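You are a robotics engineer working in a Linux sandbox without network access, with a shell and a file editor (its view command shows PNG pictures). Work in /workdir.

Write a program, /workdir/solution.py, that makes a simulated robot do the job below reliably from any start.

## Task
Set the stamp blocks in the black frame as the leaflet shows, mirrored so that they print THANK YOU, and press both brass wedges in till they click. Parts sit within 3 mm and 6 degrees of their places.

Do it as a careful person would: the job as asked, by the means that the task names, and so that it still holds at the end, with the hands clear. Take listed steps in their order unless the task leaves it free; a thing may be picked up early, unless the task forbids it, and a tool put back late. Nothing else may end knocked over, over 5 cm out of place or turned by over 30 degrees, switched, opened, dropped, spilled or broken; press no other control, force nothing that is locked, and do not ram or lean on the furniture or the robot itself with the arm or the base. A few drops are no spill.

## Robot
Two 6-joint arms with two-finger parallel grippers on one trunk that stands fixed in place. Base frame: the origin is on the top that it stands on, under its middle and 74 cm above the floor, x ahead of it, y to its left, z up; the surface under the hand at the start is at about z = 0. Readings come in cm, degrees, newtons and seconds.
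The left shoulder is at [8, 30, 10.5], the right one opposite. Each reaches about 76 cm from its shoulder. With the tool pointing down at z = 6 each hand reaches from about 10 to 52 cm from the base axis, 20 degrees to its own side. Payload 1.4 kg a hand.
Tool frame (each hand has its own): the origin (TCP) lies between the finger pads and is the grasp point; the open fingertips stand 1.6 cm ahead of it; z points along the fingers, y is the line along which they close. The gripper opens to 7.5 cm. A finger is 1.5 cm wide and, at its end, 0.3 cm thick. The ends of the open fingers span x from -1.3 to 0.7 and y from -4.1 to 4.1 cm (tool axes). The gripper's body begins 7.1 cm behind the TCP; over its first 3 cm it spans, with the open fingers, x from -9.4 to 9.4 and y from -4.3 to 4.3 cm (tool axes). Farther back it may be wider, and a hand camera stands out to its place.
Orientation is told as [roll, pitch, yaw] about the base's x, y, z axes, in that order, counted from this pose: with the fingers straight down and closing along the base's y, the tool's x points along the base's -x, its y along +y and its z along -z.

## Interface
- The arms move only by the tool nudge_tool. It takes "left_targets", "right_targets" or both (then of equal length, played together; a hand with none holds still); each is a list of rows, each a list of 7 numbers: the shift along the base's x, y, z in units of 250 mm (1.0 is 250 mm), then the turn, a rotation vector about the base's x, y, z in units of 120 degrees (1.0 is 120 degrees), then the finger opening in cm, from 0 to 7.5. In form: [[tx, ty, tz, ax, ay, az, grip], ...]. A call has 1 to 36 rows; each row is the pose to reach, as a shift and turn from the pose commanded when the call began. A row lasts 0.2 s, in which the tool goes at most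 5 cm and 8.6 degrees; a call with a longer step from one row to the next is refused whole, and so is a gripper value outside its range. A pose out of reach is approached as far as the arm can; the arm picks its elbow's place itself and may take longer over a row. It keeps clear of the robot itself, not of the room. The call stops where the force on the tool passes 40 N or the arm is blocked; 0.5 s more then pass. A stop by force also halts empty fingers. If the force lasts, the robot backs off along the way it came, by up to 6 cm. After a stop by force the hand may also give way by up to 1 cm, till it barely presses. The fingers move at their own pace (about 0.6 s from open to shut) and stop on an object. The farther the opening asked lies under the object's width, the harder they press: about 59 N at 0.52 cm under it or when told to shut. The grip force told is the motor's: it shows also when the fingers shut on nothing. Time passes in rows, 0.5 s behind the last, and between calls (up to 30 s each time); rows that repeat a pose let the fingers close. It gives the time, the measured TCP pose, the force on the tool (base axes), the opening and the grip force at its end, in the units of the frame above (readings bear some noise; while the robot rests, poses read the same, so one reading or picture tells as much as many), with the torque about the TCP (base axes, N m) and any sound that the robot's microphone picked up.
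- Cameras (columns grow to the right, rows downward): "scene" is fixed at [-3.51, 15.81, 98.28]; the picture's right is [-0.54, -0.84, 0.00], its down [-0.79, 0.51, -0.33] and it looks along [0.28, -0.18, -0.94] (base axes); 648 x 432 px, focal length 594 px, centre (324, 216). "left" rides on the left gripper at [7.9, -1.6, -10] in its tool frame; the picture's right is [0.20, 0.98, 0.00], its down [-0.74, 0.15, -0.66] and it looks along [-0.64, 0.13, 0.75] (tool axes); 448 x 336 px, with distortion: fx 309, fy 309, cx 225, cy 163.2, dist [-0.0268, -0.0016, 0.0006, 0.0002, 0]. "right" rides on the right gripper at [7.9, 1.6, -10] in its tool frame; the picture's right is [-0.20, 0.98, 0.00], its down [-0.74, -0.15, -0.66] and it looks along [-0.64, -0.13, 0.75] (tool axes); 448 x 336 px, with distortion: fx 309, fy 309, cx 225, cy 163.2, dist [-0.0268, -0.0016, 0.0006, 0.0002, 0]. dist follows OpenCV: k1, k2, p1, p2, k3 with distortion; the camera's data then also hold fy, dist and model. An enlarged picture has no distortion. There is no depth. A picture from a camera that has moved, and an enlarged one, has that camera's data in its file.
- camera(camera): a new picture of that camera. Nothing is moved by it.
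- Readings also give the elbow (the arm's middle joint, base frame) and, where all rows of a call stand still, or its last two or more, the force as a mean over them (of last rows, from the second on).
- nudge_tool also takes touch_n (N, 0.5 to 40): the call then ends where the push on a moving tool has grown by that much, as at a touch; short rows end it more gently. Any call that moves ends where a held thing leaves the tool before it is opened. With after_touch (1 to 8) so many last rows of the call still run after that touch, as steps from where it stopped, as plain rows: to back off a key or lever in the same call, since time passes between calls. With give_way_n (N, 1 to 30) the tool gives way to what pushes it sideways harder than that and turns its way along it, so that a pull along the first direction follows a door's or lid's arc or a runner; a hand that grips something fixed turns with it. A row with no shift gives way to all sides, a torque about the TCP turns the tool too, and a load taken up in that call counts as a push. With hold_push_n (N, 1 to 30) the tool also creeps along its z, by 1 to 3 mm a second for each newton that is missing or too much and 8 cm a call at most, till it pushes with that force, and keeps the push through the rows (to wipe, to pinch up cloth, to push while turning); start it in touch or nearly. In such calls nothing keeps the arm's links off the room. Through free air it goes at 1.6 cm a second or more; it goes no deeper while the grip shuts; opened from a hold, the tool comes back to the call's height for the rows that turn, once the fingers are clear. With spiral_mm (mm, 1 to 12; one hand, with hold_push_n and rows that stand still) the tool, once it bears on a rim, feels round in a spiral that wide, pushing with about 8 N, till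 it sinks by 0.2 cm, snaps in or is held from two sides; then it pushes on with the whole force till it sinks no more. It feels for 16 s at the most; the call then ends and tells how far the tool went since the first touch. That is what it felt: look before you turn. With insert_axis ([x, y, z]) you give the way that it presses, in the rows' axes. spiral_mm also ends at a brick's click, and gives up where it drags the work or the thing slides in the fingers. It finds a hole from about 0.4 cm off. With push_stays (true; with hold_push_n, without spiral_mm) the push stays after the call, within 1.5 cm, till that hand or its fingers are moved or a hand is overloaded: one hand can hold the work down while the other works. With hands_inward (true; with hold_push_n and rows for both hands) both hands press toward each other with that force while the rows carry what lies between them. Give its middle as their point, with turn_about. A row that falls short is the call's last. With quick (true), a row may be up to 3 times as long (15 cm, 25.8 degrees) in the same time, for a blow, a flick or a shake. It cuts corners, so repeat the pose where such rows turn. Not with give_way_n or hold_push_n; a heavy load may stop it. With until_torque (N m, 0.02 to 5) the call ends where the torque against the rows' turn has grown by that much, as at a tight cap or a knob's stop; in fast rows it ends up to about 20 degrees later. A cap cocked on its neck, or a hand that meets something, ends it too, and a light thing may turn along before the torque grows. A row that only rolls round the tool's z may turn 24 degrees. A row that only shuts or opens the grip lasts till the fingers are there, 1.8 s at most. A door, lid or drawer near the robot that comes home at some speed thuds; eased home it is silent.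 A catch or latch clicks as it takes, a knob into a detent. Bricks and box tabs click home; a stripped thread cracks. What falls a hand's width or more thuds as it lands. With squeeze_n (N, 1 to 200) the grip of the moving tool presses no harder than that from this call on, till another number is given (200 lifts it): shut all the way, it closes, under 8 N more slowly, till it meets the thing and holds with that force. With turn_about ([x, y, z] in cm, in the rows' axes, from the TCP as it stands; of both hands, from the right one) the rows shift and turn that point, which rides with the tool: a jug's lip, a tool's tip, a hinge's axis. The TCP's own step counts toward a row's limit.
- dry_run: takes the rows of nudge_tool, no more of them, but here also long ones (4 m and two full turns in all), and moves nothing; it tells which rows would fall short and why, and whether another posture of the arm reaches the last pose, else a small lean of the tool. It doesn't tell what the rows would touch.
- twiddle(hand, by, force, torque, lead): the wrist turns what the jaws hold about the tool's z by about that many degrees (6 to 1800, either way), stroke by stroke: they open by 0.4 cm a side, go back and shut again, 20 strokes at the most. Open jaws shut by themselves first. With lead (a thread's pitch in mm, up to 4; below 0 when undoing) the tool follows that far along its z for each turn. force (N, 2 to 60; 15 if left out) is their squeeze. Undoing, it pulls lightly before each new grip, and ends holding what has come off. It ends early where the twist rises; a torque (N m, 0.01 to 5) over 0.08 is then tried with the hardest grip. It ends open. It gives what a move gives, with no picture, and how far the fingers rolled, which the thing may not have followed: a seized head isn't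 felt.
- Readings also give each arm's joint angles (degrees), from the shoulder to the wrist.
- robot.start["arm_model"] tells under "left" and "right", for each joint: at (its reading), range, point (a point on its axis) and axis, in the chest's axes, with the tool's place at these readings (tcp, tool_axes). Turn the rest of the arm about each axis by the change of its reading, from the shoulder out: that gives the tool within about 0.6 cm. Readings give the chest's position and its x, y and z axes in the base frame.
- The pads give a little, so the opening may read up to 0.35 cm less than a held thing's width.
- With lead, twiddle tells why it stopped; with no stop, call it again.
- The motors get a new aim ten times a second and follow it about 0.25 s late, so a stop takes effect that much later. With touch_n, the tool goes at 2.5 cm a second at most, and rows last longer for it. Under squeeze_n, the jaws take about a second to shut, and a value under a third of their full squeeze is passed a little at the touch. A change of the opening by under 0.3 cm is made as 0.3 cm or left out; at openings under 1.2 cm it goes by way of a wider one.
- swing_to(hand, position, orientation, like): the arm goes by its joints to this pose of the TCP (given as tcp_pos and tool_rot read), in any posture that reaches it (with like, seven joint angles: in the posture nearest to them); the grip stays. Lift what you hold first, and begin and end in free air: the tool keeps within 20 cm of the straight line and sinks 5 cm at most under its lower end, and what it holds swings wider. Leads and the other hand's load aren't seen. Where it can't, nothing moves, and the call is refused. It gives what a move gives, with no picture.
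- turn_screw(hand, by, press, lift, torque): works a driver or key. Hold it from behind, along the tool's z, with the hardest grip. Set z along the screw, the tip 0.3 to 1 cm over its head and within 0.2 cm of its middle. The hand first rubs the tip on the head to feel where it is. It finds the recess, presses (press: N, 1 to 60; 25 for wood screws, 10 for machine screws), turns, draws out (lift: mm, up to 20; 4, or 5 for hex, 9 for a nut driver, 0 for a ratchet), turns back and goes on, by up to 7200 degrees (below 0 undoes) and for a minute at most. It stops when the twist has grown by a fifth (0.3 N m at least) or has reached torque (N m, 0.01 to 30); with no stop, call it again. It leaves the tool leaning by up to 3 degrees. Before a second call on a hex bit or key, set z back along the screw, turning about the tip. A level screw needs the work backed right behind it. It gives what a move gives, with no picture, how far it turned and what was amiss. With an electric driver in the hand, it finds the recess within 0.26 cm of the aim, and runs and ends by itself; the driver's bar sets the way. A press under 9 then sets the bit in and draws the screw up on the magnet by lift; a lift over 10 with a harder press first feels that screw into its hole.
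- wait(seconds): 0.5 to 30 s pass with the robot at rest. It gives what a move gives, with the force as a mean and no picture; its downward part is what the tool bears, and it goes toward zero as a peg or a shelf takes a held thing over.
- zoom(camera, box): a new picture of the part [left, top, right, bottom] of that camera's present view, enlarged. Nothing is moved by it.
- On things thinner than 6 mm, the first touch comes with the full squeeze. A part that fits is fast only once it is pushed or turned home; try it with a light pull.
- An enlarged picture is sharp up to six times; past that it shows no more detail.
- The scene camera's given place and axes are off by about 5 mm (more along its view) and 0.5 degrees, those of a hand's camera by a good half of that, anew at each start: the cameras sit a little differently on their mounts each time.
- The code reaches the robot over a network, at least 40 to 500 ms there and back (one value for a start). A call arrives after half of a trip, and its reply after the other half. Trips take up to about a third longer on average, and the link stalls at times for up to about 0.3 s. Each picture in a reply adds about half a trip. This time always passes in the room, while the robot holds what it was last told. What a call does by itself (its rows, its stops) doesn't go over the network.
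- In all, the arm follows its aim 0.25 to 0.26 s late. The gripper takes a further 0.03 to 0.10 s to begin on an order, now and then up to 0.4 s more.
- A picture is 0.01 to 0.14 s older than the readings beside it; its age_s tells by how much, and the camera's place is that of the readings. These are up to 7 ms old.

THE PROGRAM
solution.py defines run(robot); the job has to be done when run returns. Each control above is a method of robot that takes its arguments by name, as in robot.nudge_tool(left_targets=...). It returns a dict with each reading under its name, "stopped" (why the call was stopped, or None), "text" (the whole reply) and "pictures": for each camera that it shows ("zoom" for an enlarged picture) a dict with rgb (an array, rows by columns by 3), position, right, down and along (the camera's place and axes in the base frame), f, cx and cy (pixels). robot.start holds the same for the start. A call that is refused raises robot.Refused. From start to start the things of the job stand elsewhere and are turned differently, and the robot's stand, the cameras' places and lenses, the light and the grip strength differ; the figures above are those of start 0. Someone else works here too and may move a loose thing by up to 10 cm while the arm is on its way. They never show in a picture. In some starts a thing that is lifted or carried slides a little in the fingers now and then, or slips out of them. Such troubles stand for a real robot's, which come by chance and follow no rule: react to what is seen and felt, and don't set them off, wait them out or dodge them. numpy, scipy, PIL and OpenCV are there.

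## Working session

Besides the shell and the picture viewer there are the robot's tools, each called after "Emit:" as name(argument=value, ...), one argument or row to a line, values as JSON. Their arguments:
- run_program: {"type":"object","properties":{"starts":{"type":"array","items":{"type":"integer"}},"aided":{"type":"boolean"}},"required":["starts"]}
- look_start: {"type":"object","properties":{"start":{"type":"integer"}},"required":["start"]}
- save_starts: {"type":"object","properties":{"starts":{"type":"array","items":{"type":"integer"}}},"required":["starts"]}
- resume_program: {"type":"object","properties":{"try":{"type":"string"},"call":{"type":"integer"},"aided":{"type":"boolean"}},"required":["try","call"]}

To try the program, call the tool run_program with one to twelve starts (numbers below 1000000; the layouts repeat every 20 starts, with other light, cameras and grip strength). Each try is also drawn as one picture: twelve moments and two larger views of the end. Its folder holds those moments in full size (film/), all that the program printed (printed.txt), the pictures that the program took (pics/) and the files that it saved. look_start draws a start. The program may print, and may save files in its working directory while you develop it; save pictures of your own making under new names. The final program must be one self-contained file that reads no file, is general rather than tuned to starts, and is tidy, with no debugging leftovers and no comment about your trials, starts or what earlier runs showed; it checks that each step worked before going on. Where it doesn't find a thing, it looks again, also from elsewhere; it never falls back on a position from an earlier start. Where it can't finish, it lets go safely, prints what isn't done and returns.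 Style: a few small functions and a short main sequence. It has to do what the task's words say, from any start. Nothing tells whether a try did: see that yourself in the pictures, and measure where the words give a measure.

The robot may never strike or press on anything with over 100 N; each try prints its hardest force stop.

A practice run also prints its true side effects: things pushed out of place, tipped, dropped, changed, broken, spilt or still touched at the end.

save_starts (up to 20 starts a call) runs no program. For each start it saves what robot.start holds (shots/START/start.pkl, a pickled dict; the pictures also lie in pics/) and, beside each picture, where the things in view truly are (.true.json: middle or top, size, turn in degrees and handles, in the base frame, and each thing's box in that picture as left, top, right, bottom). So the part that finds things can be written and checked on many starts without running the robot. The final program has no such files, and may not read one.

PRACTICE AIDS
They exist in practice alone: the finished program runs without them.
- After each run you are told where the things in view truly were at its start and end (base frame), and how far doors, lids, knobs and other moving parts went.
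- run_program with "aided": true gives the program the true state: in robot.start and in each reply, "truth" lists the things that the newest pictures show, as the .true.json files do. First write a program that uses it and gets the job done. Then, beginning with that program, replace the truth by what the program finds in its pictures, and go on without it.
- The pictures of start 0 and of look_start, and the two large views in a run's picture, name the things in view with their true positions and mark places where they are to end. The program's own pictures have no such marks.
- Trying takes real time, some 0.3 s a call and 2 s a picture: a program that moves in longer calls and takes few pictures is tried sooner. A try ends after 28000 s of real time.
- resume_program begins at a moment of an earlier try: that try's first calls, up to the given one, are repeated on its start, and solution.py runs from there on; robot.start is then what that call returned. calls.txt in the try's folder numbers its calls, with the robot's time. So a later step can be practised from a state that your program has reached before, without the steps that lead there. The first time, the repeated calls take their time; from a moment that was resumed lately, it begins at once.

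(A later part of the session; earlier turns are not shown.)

View /workdir/runs/003_start0/pics/001_zoom.png

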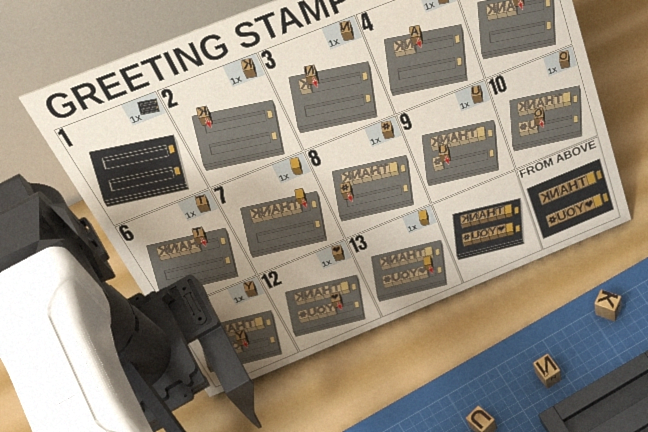

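View /workdir/runs/003_start0/pics/006_zoom.png

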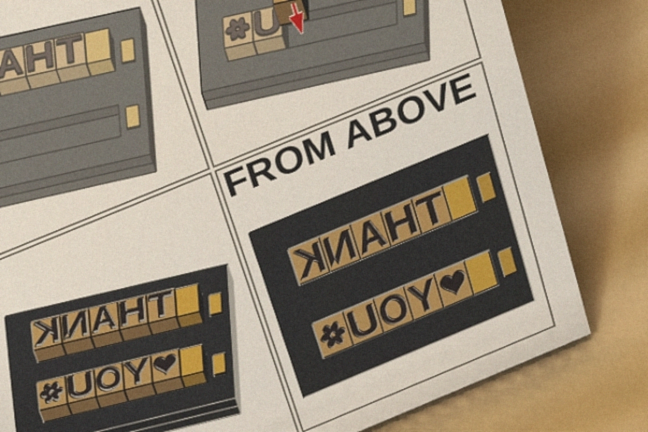

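View /workdir/runs/003_start0/pics/007_zoom.png

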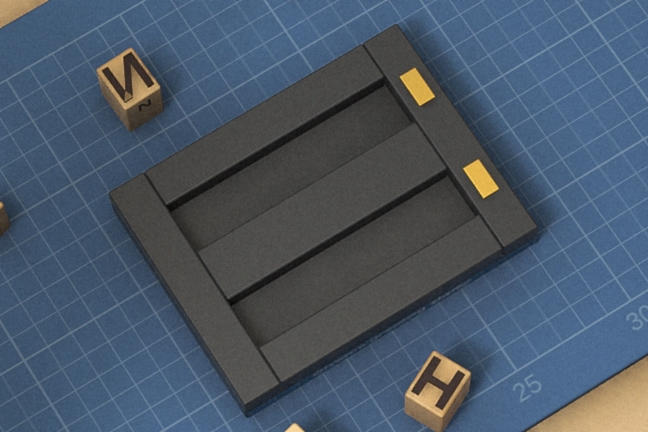

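View /workdir/runs/003_start0/pics/008_zoom.png

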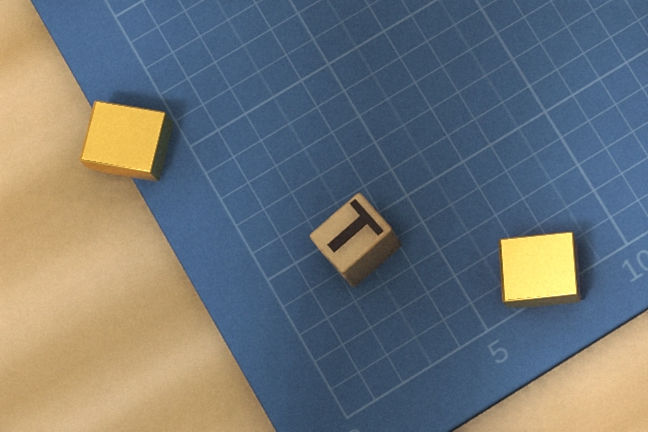

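View /workdir/runs/003_start0/film.png

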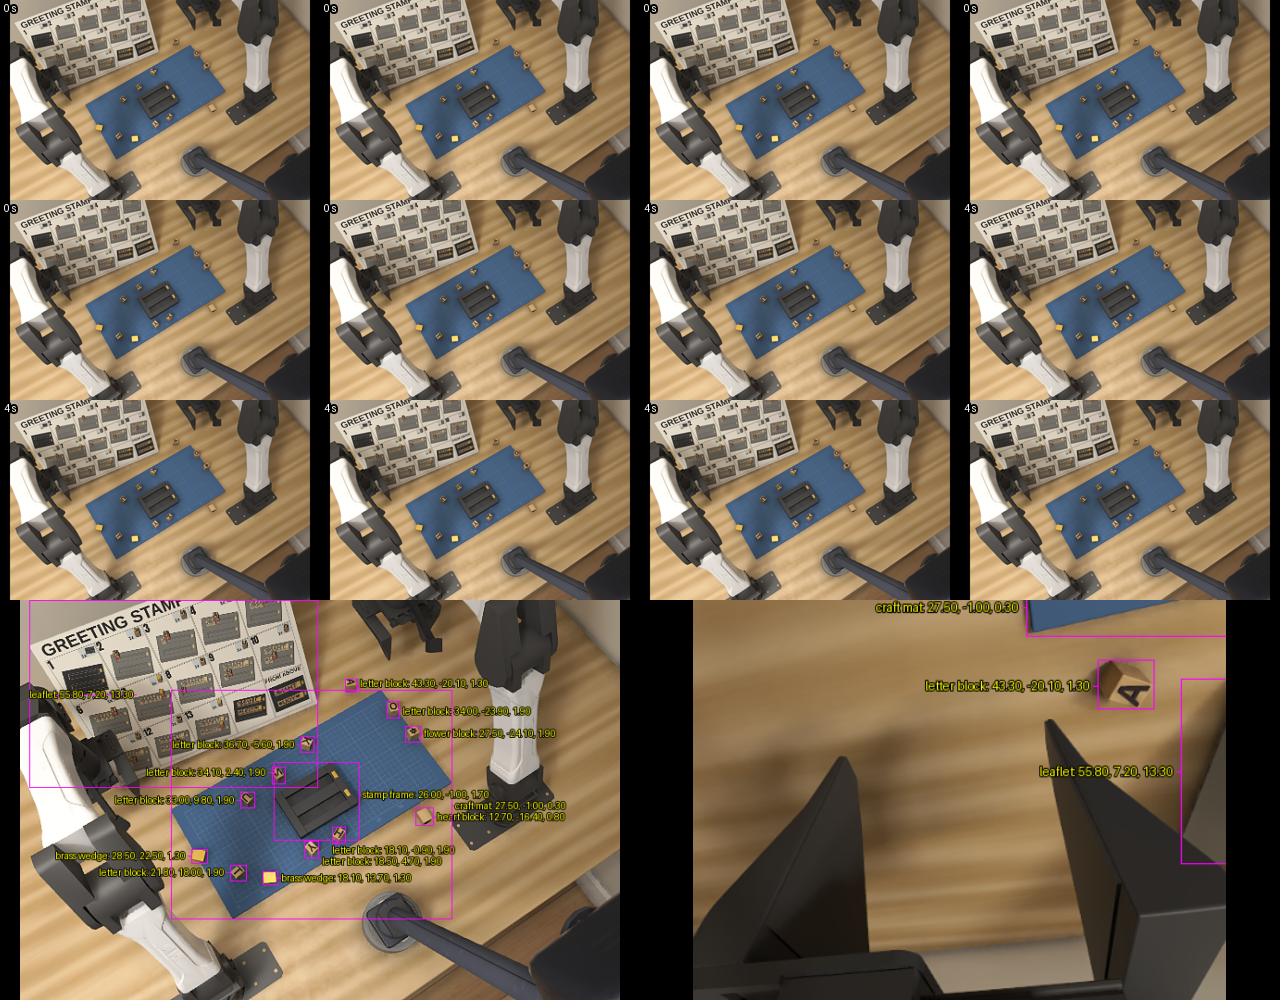

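```bash
cd /workdir; python3 -c "
from PIL import Image
ims=[Image.open(f'runs/003_start0/pics/{i:03d}_zoom.png') for i in (2,3,5,10)]
W=Image.new('RGB',(1296,864))
for k,im in enumerate(ims): W.paste(im,((k%2)*648,(k//2)*432))
W.save('pics/m.png')"
```

```text
(no output)
```

View /workdir/pics/m.png

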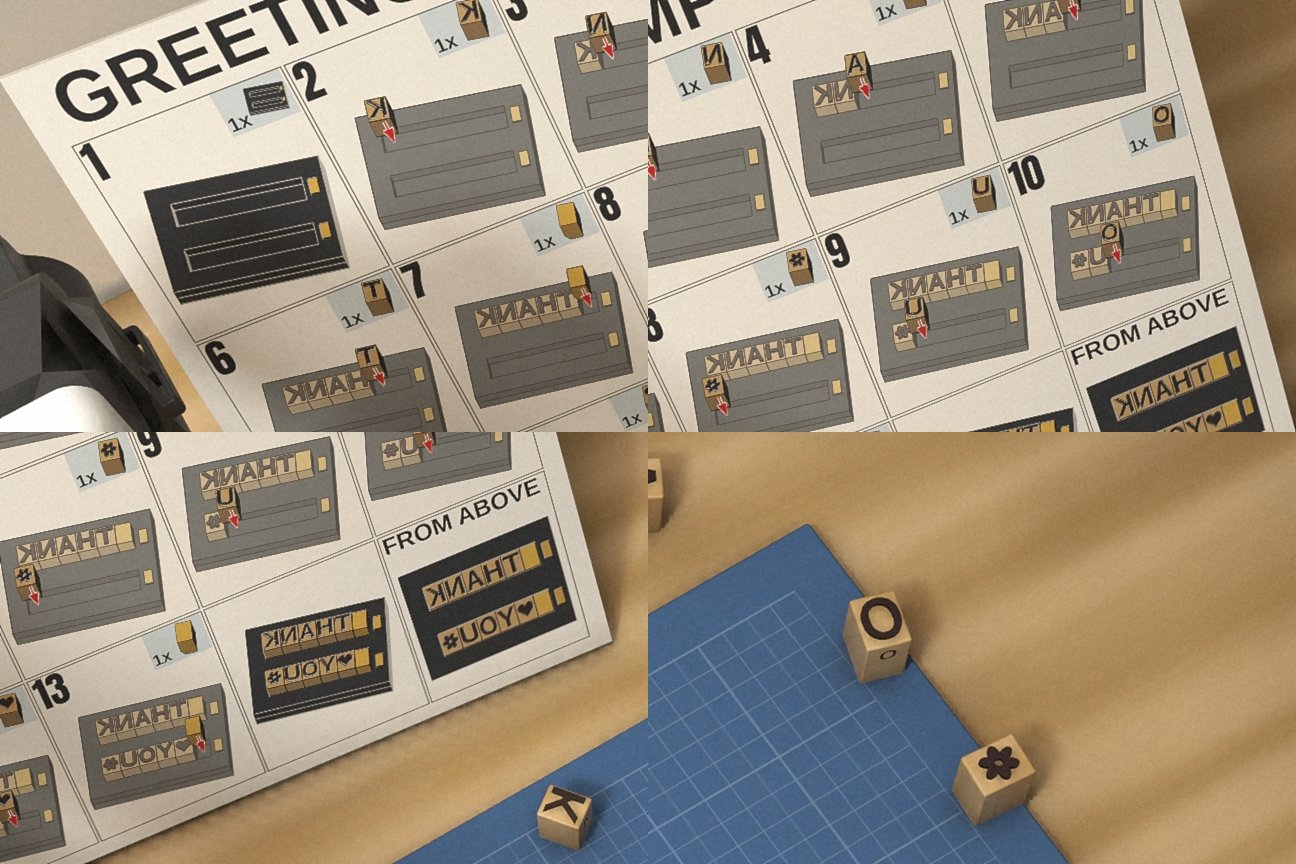

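```bash
cd /workdir; python3 -c "
from PIL import Image
for part,r in enumerate((range(2,11),range(11,20))):
    ims=[Image.open(f'shots/{i}/pics/000_scene.png') for i in r]
    W=Image.new('RGB',(648*3,432*3))
    for k,im in enumerate(ims): W.paste(im,((k%3)*648,(k//3)*432))
    W.save(f'pics/scenes{part}.png')"
```

```text
(no output)
```

View /workdir/pics/scenes0.png

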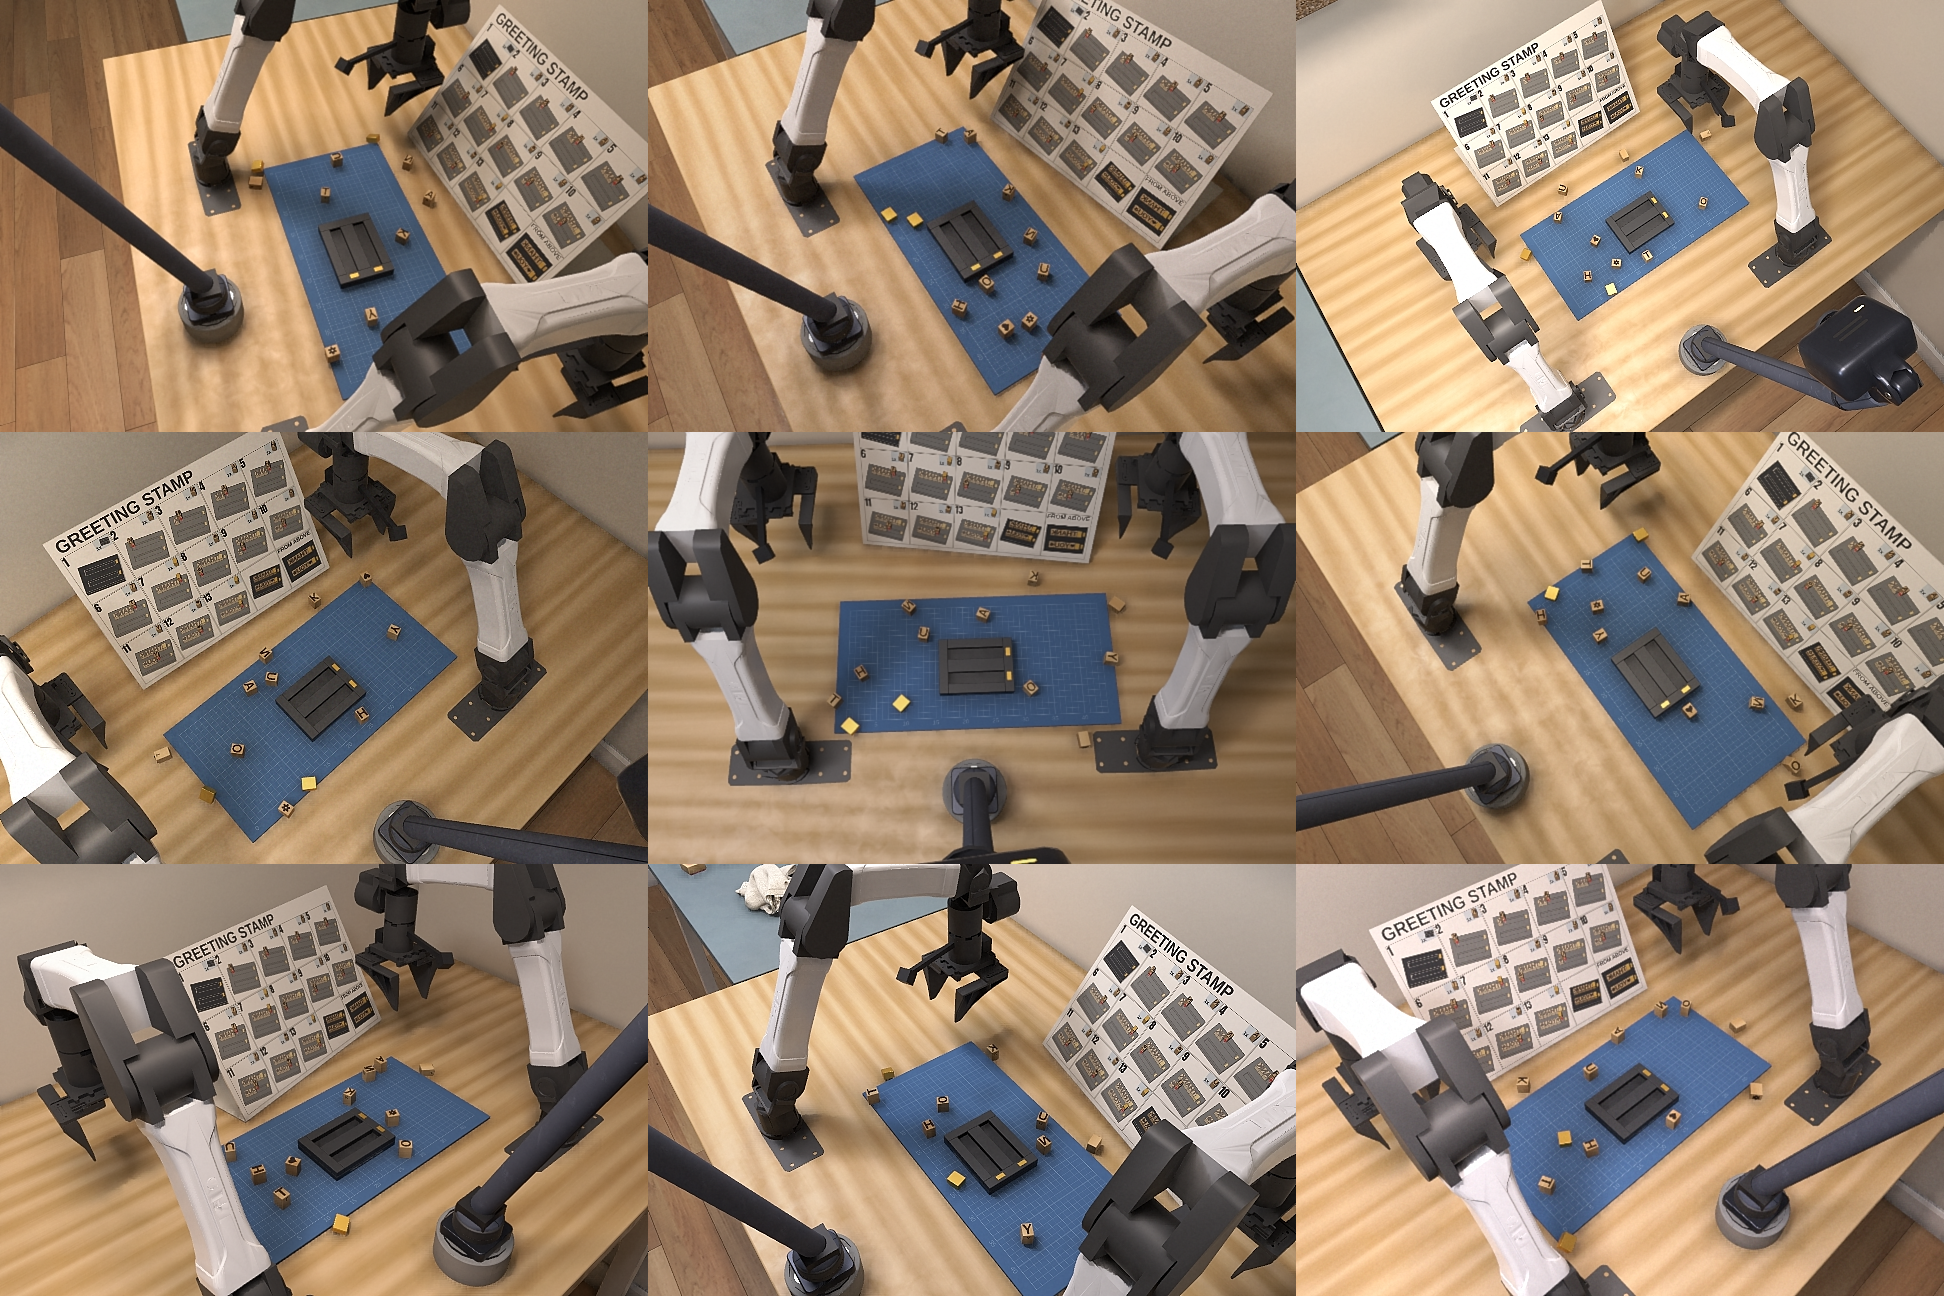

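View /workdir/pics/scenes1.png

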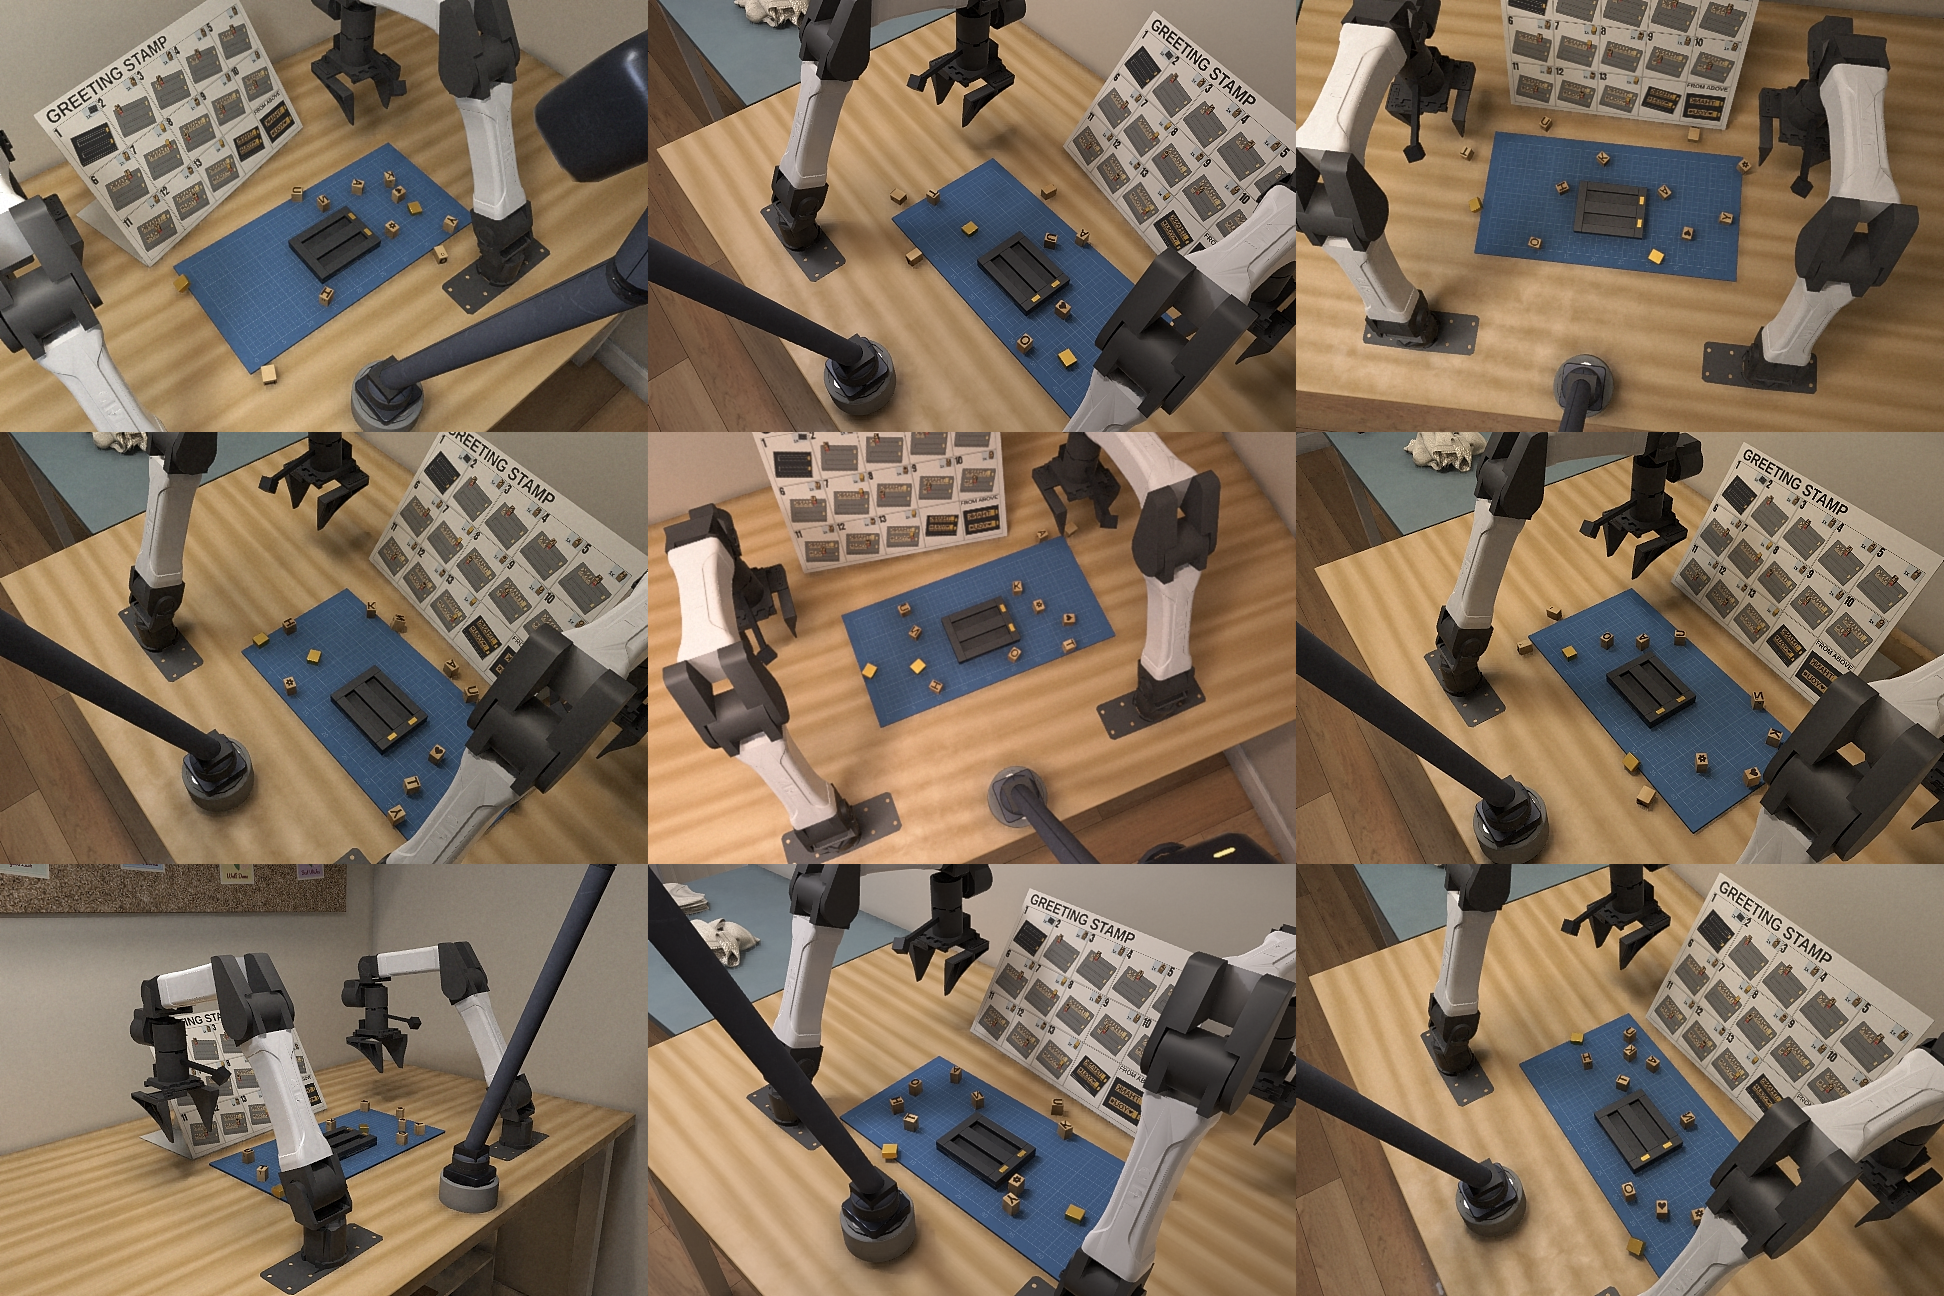

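```bash
mkdir -p /workdir/dev; cd /workdir
cat > solution.py <<'EOF'
import time, json, os, sys
import numpy as np
from scipy.spatial.transform import Rotation as Rot
def run(robot):
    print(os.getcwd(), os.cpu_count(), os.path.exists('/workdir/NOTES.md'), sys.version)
    def show(tag, r, t0):
        print('##', tag, 'real %.1f'%(time.time()-t0), list(r['pictures'].keys()) if r.get('pictures') else None, r['stopped'])
        print(r['text'])
    t0=time.time(); r=robot.nudge_tool(left_targets=[[0,0,0.1,0,0,0,7.5],[0,0,0.2,0,0,0,7.5]]); show('nudge',r,t0)
    print(r.keys())
    t0=time.time(); r=robot.dry_run(left_targets=[[-0.5,-1.0,0,0,0,-0.75,7.5]]); show('dry',r,t0)
    t0=time.time(); r=robot.swing_to(hand='left',position=[26,-1,10],orientation=[0,0,-90]); show('swing',r,t0)
    t0=time.time(); r=robot.camera(camera='left'); show('cam',r,t0)
    t0=time.time(); r=robot.wait(seconds=1); show('wait',r,t0)
    t0=time.time(); r=robot.zoom(camera='left',box=[112,0,336,168]); show('zoom',r,t0)
    t0=time.time(); r=robot.nudge_tool(left_targets=[[0,0,-0.1,0,0,0,2.5]]); show('nudge',r,t0)
    t0=time.time(); r=robot.zoom(camera='left',box=[0,0,448,336]); show('zoom',r,t0)
    t0=time.time(); r=robot.zoom(camera='left',box=[150,80,300,192]); show('zoom',r,t0)
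    t0=time.time(); r=robot.camera(camera='scene'); show('cam',r,t0)
EOF
```

```text
(no output)
```

Emit:
run_program(
  starts=[0],
)

```text
start 0: the program ran to its end; ended at 8 s after 10 calls; force stops 0; side effects: none; picture: runs/004_start0/film.png
truly, at the start (base frame, cm): letter block middle [36.7, -5.6, 1.9], turned -54.0 degrees; letter block middle [34.1, 2.4, 1.9], turned -87.0 degrees; letter block middle [43.3, -20.1, 1.3], turned 151.0 degrees; letter block middle [18.1, -0.9, 1.9], turned 25.0 degrees; letter block middle [21.8, 18.0, 1.9], turned -170.0 degrees; flower block middle [27.5, -24.1, 1.9], turned 175.0 degrees; letter block middle [33.0, 9.8, 1.9], turned 106.0 degrees; letter block middle [34.0, -23.9, 1.9], turned -107.0 degrees; letter block middle [18.5, 4.7, 1.9], turned 103.0 degrees; heart block middle [12.7, -16.4, 0.8], turned -3.0 degrees; brass wedge middle [18.1, 13.7, 1.3], turned 66.0 degrees; brass wedge middle [28.5, 22.5, 1.3], turned 24.0 degrees; leaflet middle [55.8, 7.2, 13.3], turned -97.0 degrees; craft mat middle [27.5, -1.0, 0.3], turned -90.0 degrees; stamp frame middle [26.0, -1.0, 1.7], turned -90.0 degrees
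truly, at the end (base frame, cm): letter block middle [36.7, -5.6, 1.9], turned -54.0 degrees; letter block middle [34.1, 2.4, 1.9], turned -87.0 degrees; letter block middle [43.3, -20.1, 1.3], turned 151.0 degrees; letter block middle [18.1, -0.9, 1.9], turned 25.0 degrees; flower block middle [27.5, -24.1, 1.9], turned 175.0 degrees; letter block middle [34.0, -23.9, 1.9], turned -107.0 degrees; letter block middle [18.5, 4.7, 1.9], turned 103.0 degrees; heart block middle [12.7, -16.4, 0.8], turned -3.0 degrees; brass wedge middle [28.5, 22.5, 1.3], turned 24.0 degrees; stamp frame middle [26.0, -1.0, 1.7], turned -90.0 degrees; craft mat middle [27.5, -1.0, 0.3], turned -90.0 degrees; leaflet middle [55.8, 7.2, 13.3], turned -97.0 degrees
time_s: 3.1
left_tcp_pos: [25.74, -1.36, 10.2]
left_tool_rot: [-0.2, -0.9, -90.0]
left_contact_force: [2.1, -4.7, 2.0]
left_moment: [0.03, 0.05, -0.04]
left_opening: 7.5
left_gripper_force: 0.0
left_joint angles: [60.9, 30.4, 0.0, 71.1, 77.9, 89.4, -29.1]
left_elbow: [13.51, 16.59, 33.31]
right_tcp_pos: [39.89, -29.63, 11.91]
right_tool_rot: [0.4, 1.6, 0.1]
right_contact_force: [1.0, -0.4, 0.3]
right_moment: [0.0, 0.01, -0.05]
right_opening: 7.5
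right_gripper_force: 0.0
right_joint angles: [0.4, 26.6, 0.0, 73.3, 81.7, 89.6, 0.3]
right_elbow: [19.81, -29.9, 34.1]
chest position: [0.0, -0.0, 10.49]
chest axes: [[1.0, 0.0, 0.0], [0.0, 1.0, 0.0], [0.0, 0.0, 1.0]]
## cam real 2.3 ['left'] None
taken
## wait real 3.3 None None
time_s: 5.2
left_tcp_pos: [25.81, -1.18, 10.13]
left_tool_rot: [-0.1, -0.3, -90.0]
left_contact_force: [-1.0, 0.8, -0.7]
left_mean force: [-0.72, 0.26, 0.01]
left_moment: [-0.02, 0.03, 0.04]
left_opening: 7.5
left_gripper_force: 0.1
left_joint angles: [60.8, 30.6, 0.0, 71.0, 78.2, 89.8, -29.2]
left_elbow: [13.5, 16.5, 33.21]
right_tcp_pos: [39.89, -29.64, 11.9]
right_tool_rot: [0.4, 1.7, 0.1]
right_contact_force: [-0.1, 0.9, -1.2]
right_mean force: [-0.01, 0.05, -0.13]
right_moment: [0.0, 0.01, -0.04]
right_opening: 7.5
right_gripper_force: 0.1
right_joint angles: [0.4, 26.6, 0.0, 73.3, 81.7, 89.6, 0.3]
right_elbow: [19.81, -29.9, 34.1]
chest position: [0.0, -0.0, 10.49]
chest axes: [[1.0, 0.0, 0.0], [0.0, 1.0, 0.0], [0.0, 0.0, 1.0]]
## zoom real 1.6 ['zoom'] None
1.96 times; it has an f, cx and cy of its own
## nudge real 2.2 None None
time_s: 6.6
left_tcp_pos: [25.81, -1.09, 7.5]
left_tool_rot: [-0.2, 0.1, -90.1]
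left_contact_force: [2.5, -4.2, 1.5]
left_moment: [0.06, 0.09, -0.03]
left_opening: 2.52
left_gripper_force: 0.1
left_joint angles: [60.8, 30.9, 0.0, 76.7, 72.7, 89.8, -29.4]
left_elbow: [13.6, 16.4, 33.21]
right_tcp_pos: [39.89, -29.63, 11.9]
right_tool_rot: [0.4, 1.7, 0.1]
right_contact_force: [0.5, -0.4, 0.6]
right_moment: [0.03, -0.02, -0.01]
right_opening: 7.5
right_gripper_force: 0.0
right_joint angles: [0.4, 26.6, 0.0, 73.3, 81.7, 89.6, 0.3]
right_elbow: [19.81, -29.9, 34.1]
left joints allow a turn about the tool's z of: [90.0, -150.0]
chest position: [0.0, -0.0, 10.49]
chest axes: [[1.0, 0.0, 0.0], [0.0, 1.0, 0.0], [0.0, 0.0, 1.0]]
## zoom real 1.3 ['zoom'] None
0.97 times; it has an f, cx and cy of its own
## zoom real 1.2 ['zoom'] None
2.96 times; it has an f, cx and cy of its own
## cam real 1.2 ['scene'] None
taken
```

```bash
cd /workdir; head -60 runs/004_start0/printed.txt | grep -v right_; cat > dev/mont.py <<'EOF'
import sys
from PIL import Image
def mont(files, cols, out, scale=1.0):
    ims=[Image.open(f).convert('RGB') for f in files]
    ims=[i.resize((int(i.width*scale),int(i.height*scale)),Image.LANCZOS) for i in ims]
    w=max(i.width for i in ims); h=max(i.height for i in ims)
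    W=Image.new('RGB',(w*cols,h*((len(ims)+cols-1)//cols)))
    for k,im in enumerate(ims): W.paste(im,((k%cols)*w,(k//cols)*h))
    W.save(out)
if __name__=='__main__':
    mont(sys.argv[3:],int(sys.argv[1]),'/workdir/pics/m.png',float(sys.argv[2]))
EOF
ls runs/004_start0/pics; python3 dev/mont.py 3 1 $(ls runs/004_start0/pics/*.png | tail -n +4); cat runs/004_start0/pics/00[1-3]*.json
```

```text
/workdir/runs/004_start0 2 True 3.13.15 (main, Aug  5 2026, 12:25:43) [GCC 15.3.0]
## nudge real 2.1 None None
time_s: 1.1
left_tcp_pos: [39.84, 29.54, 15.06]
left_tool_rot: [-0.4, 0.3, -0.1]
left_contact_force: [-2.8, -0.2, -1.8]
left_moment: [-0.02, 0.0, 0.0]
left_opening: 7.5
left_gripper_force: 0.0
left_joint angles: [0.5, 26.1, 0.0, 66.5, 87.6, 89.6, 0.4]
left_elbow: [19.6, 29.89, 34.2]
left hand out of reach, approached as far as the arm can: row 2 (row 2: joint 4 at its end (1 is at the shoulder); short by 1.4 cm and 0.0 degrees)
left joints allow a turn about the tool's z of: [120.0, -120.0]
chest position: [0.0, -0.0, 10.49]
chest axes: [[1.0, 0.0, 0.0], [0.0, 1.0, 0.0], [0.0, 0.0, 1.0]]
## dry real 0.7 None None
every row is in reach
## swing real 4.4 None None
time_s: 3.1
left_tcp_pos: [25.74, -1.36, 10.2]
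left_tool_rot: [-0.2, -0.9, -90.0]
left_contact_force: [2.1, -4.7, 2.0]
left_moment: [0.03, 0.05, -0.04]
left_opening: 7.5
left_gripper_force: 0.0
left_joint angles: [60.9, 30.4, 0.0, 71.1, 77.9, 89.4, -29.1]
left_elbow: [13.51, 16.59, 33.31]
chest position: [0.0, -0.0, 10.49]
chest axes: [[1.0, 0.0, 0.0], [0.0, 1.0, 0.0], [0.0, 0.0, 1.0]]
## cam real 2.3 ['left'] None
taken
## wait real 3.3 None None
time_s: 5.2
left_tcp_pos: [25.81, -1.18, 10.13]
left_tool_rot: [-0.1, -0.3, -90.0]
left_contact_force: [-1.0, 0.8, -0.7]
left_mean force: [-0.72, 0.26, 0.01]
left_moment: [-0.02, 0.03, 0.04]
left_opening: 7.5
left_gripper_force: 0.1
left_joint angles: [60.8, 30.6, 0.0, 71.0, 78.2, 89.8, -29.2]
left_elbow: [13.5, 16.5, 33.21]
000_left.json
000_left.png
000_right.json
000_right.png
000_scene.json
000_scene.png
004_left.json
004_left.png
007_zoom.json
007_zoom.png
009_zoom.json
009_zoom.png
010_zoom.json
010_zoom.png
011_scene.json
011_scene.pngcat: 'runs/004_start0/pics/00[1-3]*.json': No such file or directory
```

View /workdir/pics/m.png

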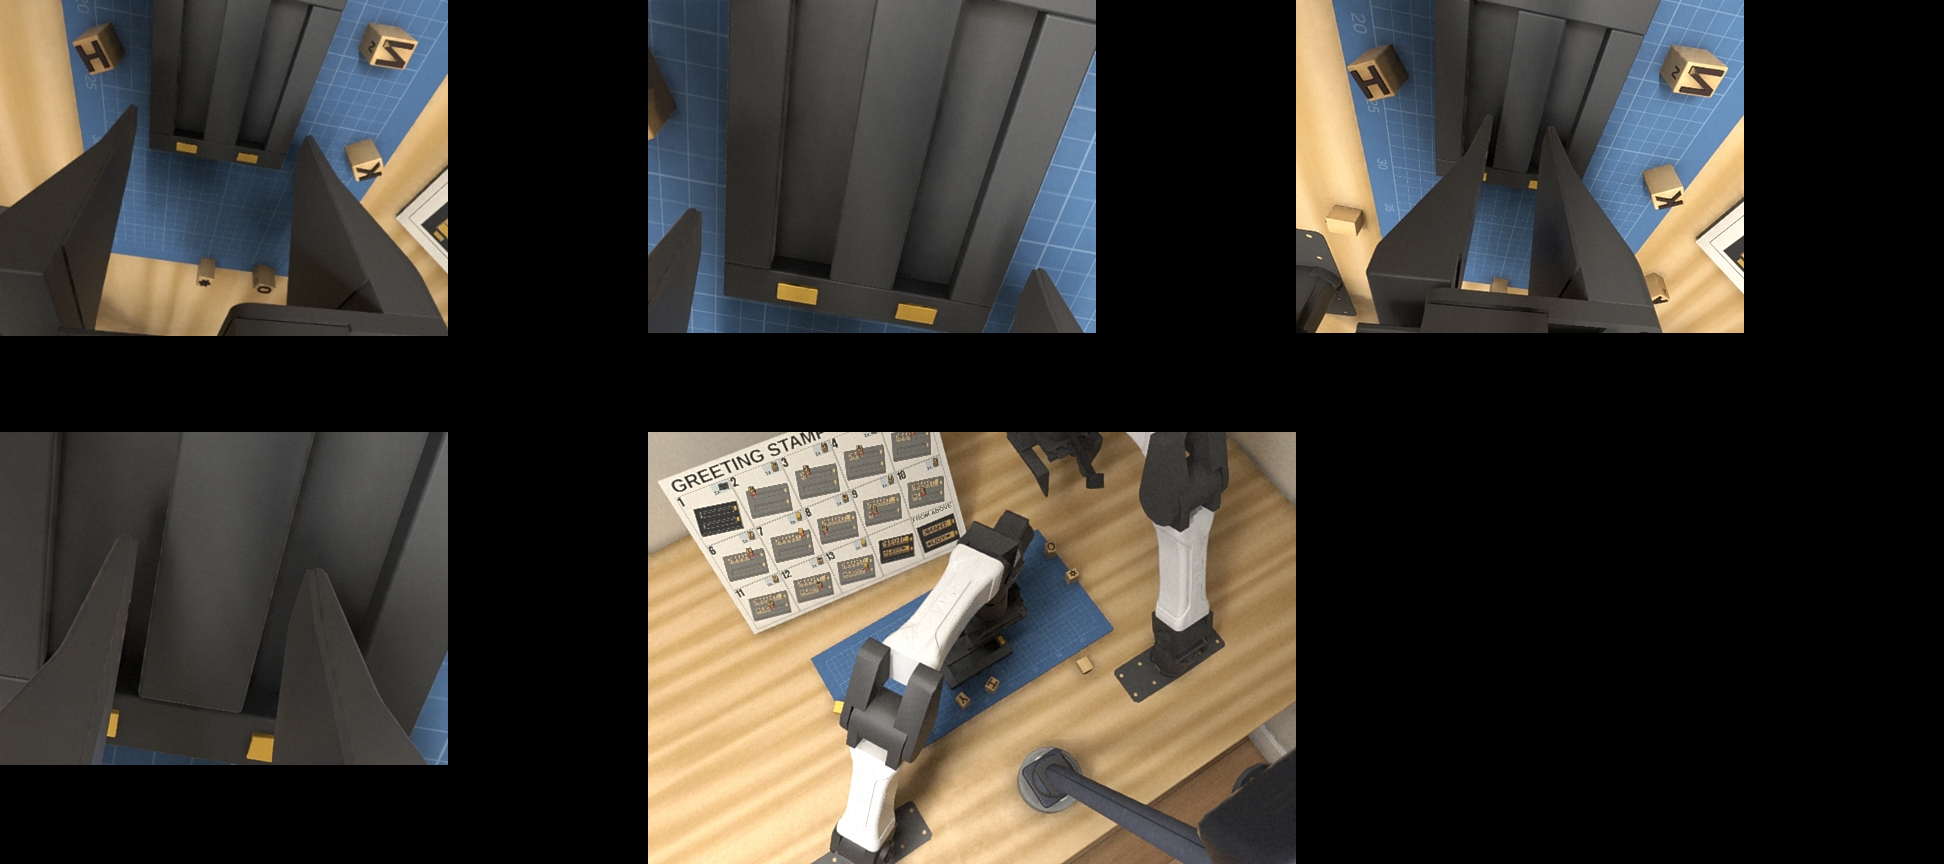

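```bash
cd /workdir
cat > dev/kin0.py <<'EOF'
import numpy as np
from scipy.spatial.transform import Rotation as Rot
DOWN=np.diag([-1.,1.,-1.])
def pose(p,R):
    T=np.eye(4); T[:3,:3]=R; T[:3,3]=p; return T
def rpy(r): return Rot.from_euler('xyz',r,degrees=True).as_matrix()@DOWN
def to_rpy(R): return Rot.from_matrix(R@DOWN).as_euler('xyz',degrees=True)
class Kin:
    def __init__(s,start,hand):
        m=start['arm_model'][hand]; k=[0,1,3,4,5,6]; c=np.array(start['chest position'])
        s.at=np.array(m['at'])[k]; s.lim=np.array(m['range'])[k]
        s.pt=np.array(m['point'])[k]+c; s.ax=np.array(m['axis'])[k]; s.ax/=np.linalg.norm(s.ax,axis=1)[:,None]
        s.T0=pose(np.array(m['tcp'])+c,Rot.from_matrix(np.array(m['tool_axes']).T).as_matrix())
    def fk(s,q,frames=False):
        T=np.eye(4); out=[]
        for p,a,d in zip(s.pt,s.ax,np.radians(q-s.at)):
            R=Rot.from_rotvec(a*d).as_matrix(); T=T@pose(p-R@p,R); out.append(T)
        return (T@s.T0,out) if frames else T@s.T0
    def jac(s,q):
        T,fr=s.fk(q,True); J=np.zeros((6,6))
        for i in range(6):
            a=fr[i][:3,:3]@s.ax[i]; p=fr[i][:3,:3]@s.pt[i]+fr[i][:3,3]
            J[:3,i]=np.cross(a,T[:3,3]-p); J[3:,i]=a
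        return T,J
    def ik(s,G,q=None):
        if q is None:
            az=np.degrees(np.arctan2(G[1,3]-s.pt[0,1],G[0,3]-s.pt[0,0])); yaw=to_rpy(G[:3,:3])[2]
            q=s.at.copy(); q[0]=az*s.ax[0,2]; q[5]=((yaw-az+180)%360-180)*np.sign(s.ax[5,2])
        q=np.array(q,float)
        for _ in range(40):
            T,J=s.jac(q); e=np.r_[G[:3,3]-T[:3,3],Rot.from_matrix(G[:3,:3]@T[:3,:3].T).as_rotvec()]
            if np.abs(e).max()<1e-6: return q
            d=np.degrees(np.linalg.lstsq(J,e,rcond=1e-4)[0]); q+=d*min(1,20/np.abs(d).max())
        return None
    def ok(s,q,m=4): return q is not None and (q>s.lim[:,0]+m).all() and (q<s.lim[:,1]-m).all()
EOF
cat > solution.py <<'EOF'
import sys, pickle, time
sys.path.insert(0,'/workdir/dev')
from kin0 import *
def run(robot):
    rng=np.random.default_rng(int(abs(robot.start['pictures']['scene']['position'][0])*100))
    fr=[t for t in robot.start['truth'] if t['name']=='stamp frame'][0]['centre']
    log=[]
    for hand,sg in (('left',1),('right',-1)):
        K=Kin(robot.start,hand)
        home=pose([36,30*sg,13],rpy([0,0,0])); cmd=home
        robot.swing_to(hand=hand,position=[36,30*sg,13],orientation=[0,0,0]); q=K.ik(home)
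        def go(q1,grip):
            nonlocal cmd,q
            n=2
            while True:
                Ts=[K.fk(q+(q1-q)*i/n) for i in range(n+1)]
                if all(np.linalg.norm(b[:3,3]-a[:3,3])<4.5 and Rot.from_matrix(b[:3,:3]@a[:3,:3].T).magnitude()<np.radians(8) for a,b in zip(Ts,Ts[1:])): break
                n+=1
            if min(T[2,3] for T in Ts)<6.5 or max(T[0,3] for T in Ts)>38 or n>30: return None
            rows=[list((T[:3,3]-cmd[:3,3])/25)+list(np.degrees(Rot.from_matrix(T[:3,:3]@cmd[:3,:3].T).as_rotvec())/120)+[grip] for T in Ts[1:]]
            r=robot.nudge_tool(**{hand+'_targets':rows}); cmd=Ts[-1]; q=q1
            return r
        n=0
        while n<26:
            p=np.array([rng.uniform(15,fr[0]+5),fr[1]+sg*rng.uniform(-8,22),rng.uniform(7,16)])
            R=Rot.from_rotvec(np.r_[rng.normal(0,.25,2),0]).as_matrix()@rpy([0,0,rng.uniform(-180,180)])
            if R[2,2]>-0.8: continue
            q1=K.ik(pose(p,R))
            if not K.ok(q1): continue
            c=p+R@[7.9,-1.6*sg,-10]; d=R@[0.35*-1,0.07*sg,0.93]; hit=c-d*c[2]/d[2]
            if abs(hit[0]-fr[0]-1.5)>7 or abs(hit[1]-fr[1])>(9 if n%2==0 else 19): continue
            grip=float(rng.choice([7.5,7.5,4,2.0,0]))
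            r=go(q1,grip)
            if r is None: continue
            ws=[robot.wait(seconds=0.5),robot.wait(seconds=0.5)]
            pic=robot.camera(camera=hand)['pictures'][hand]
            log.append(dict(hand=hand,cmd=cmd,q=q,r=r,ws=ws,pic=pic,grip=grip)); n+=1
        go(K.ik(home),7.5)
    pickle.dump((robot.start,log),open('log.pkl','wb'))
EOF
```

```text
(no output)
```

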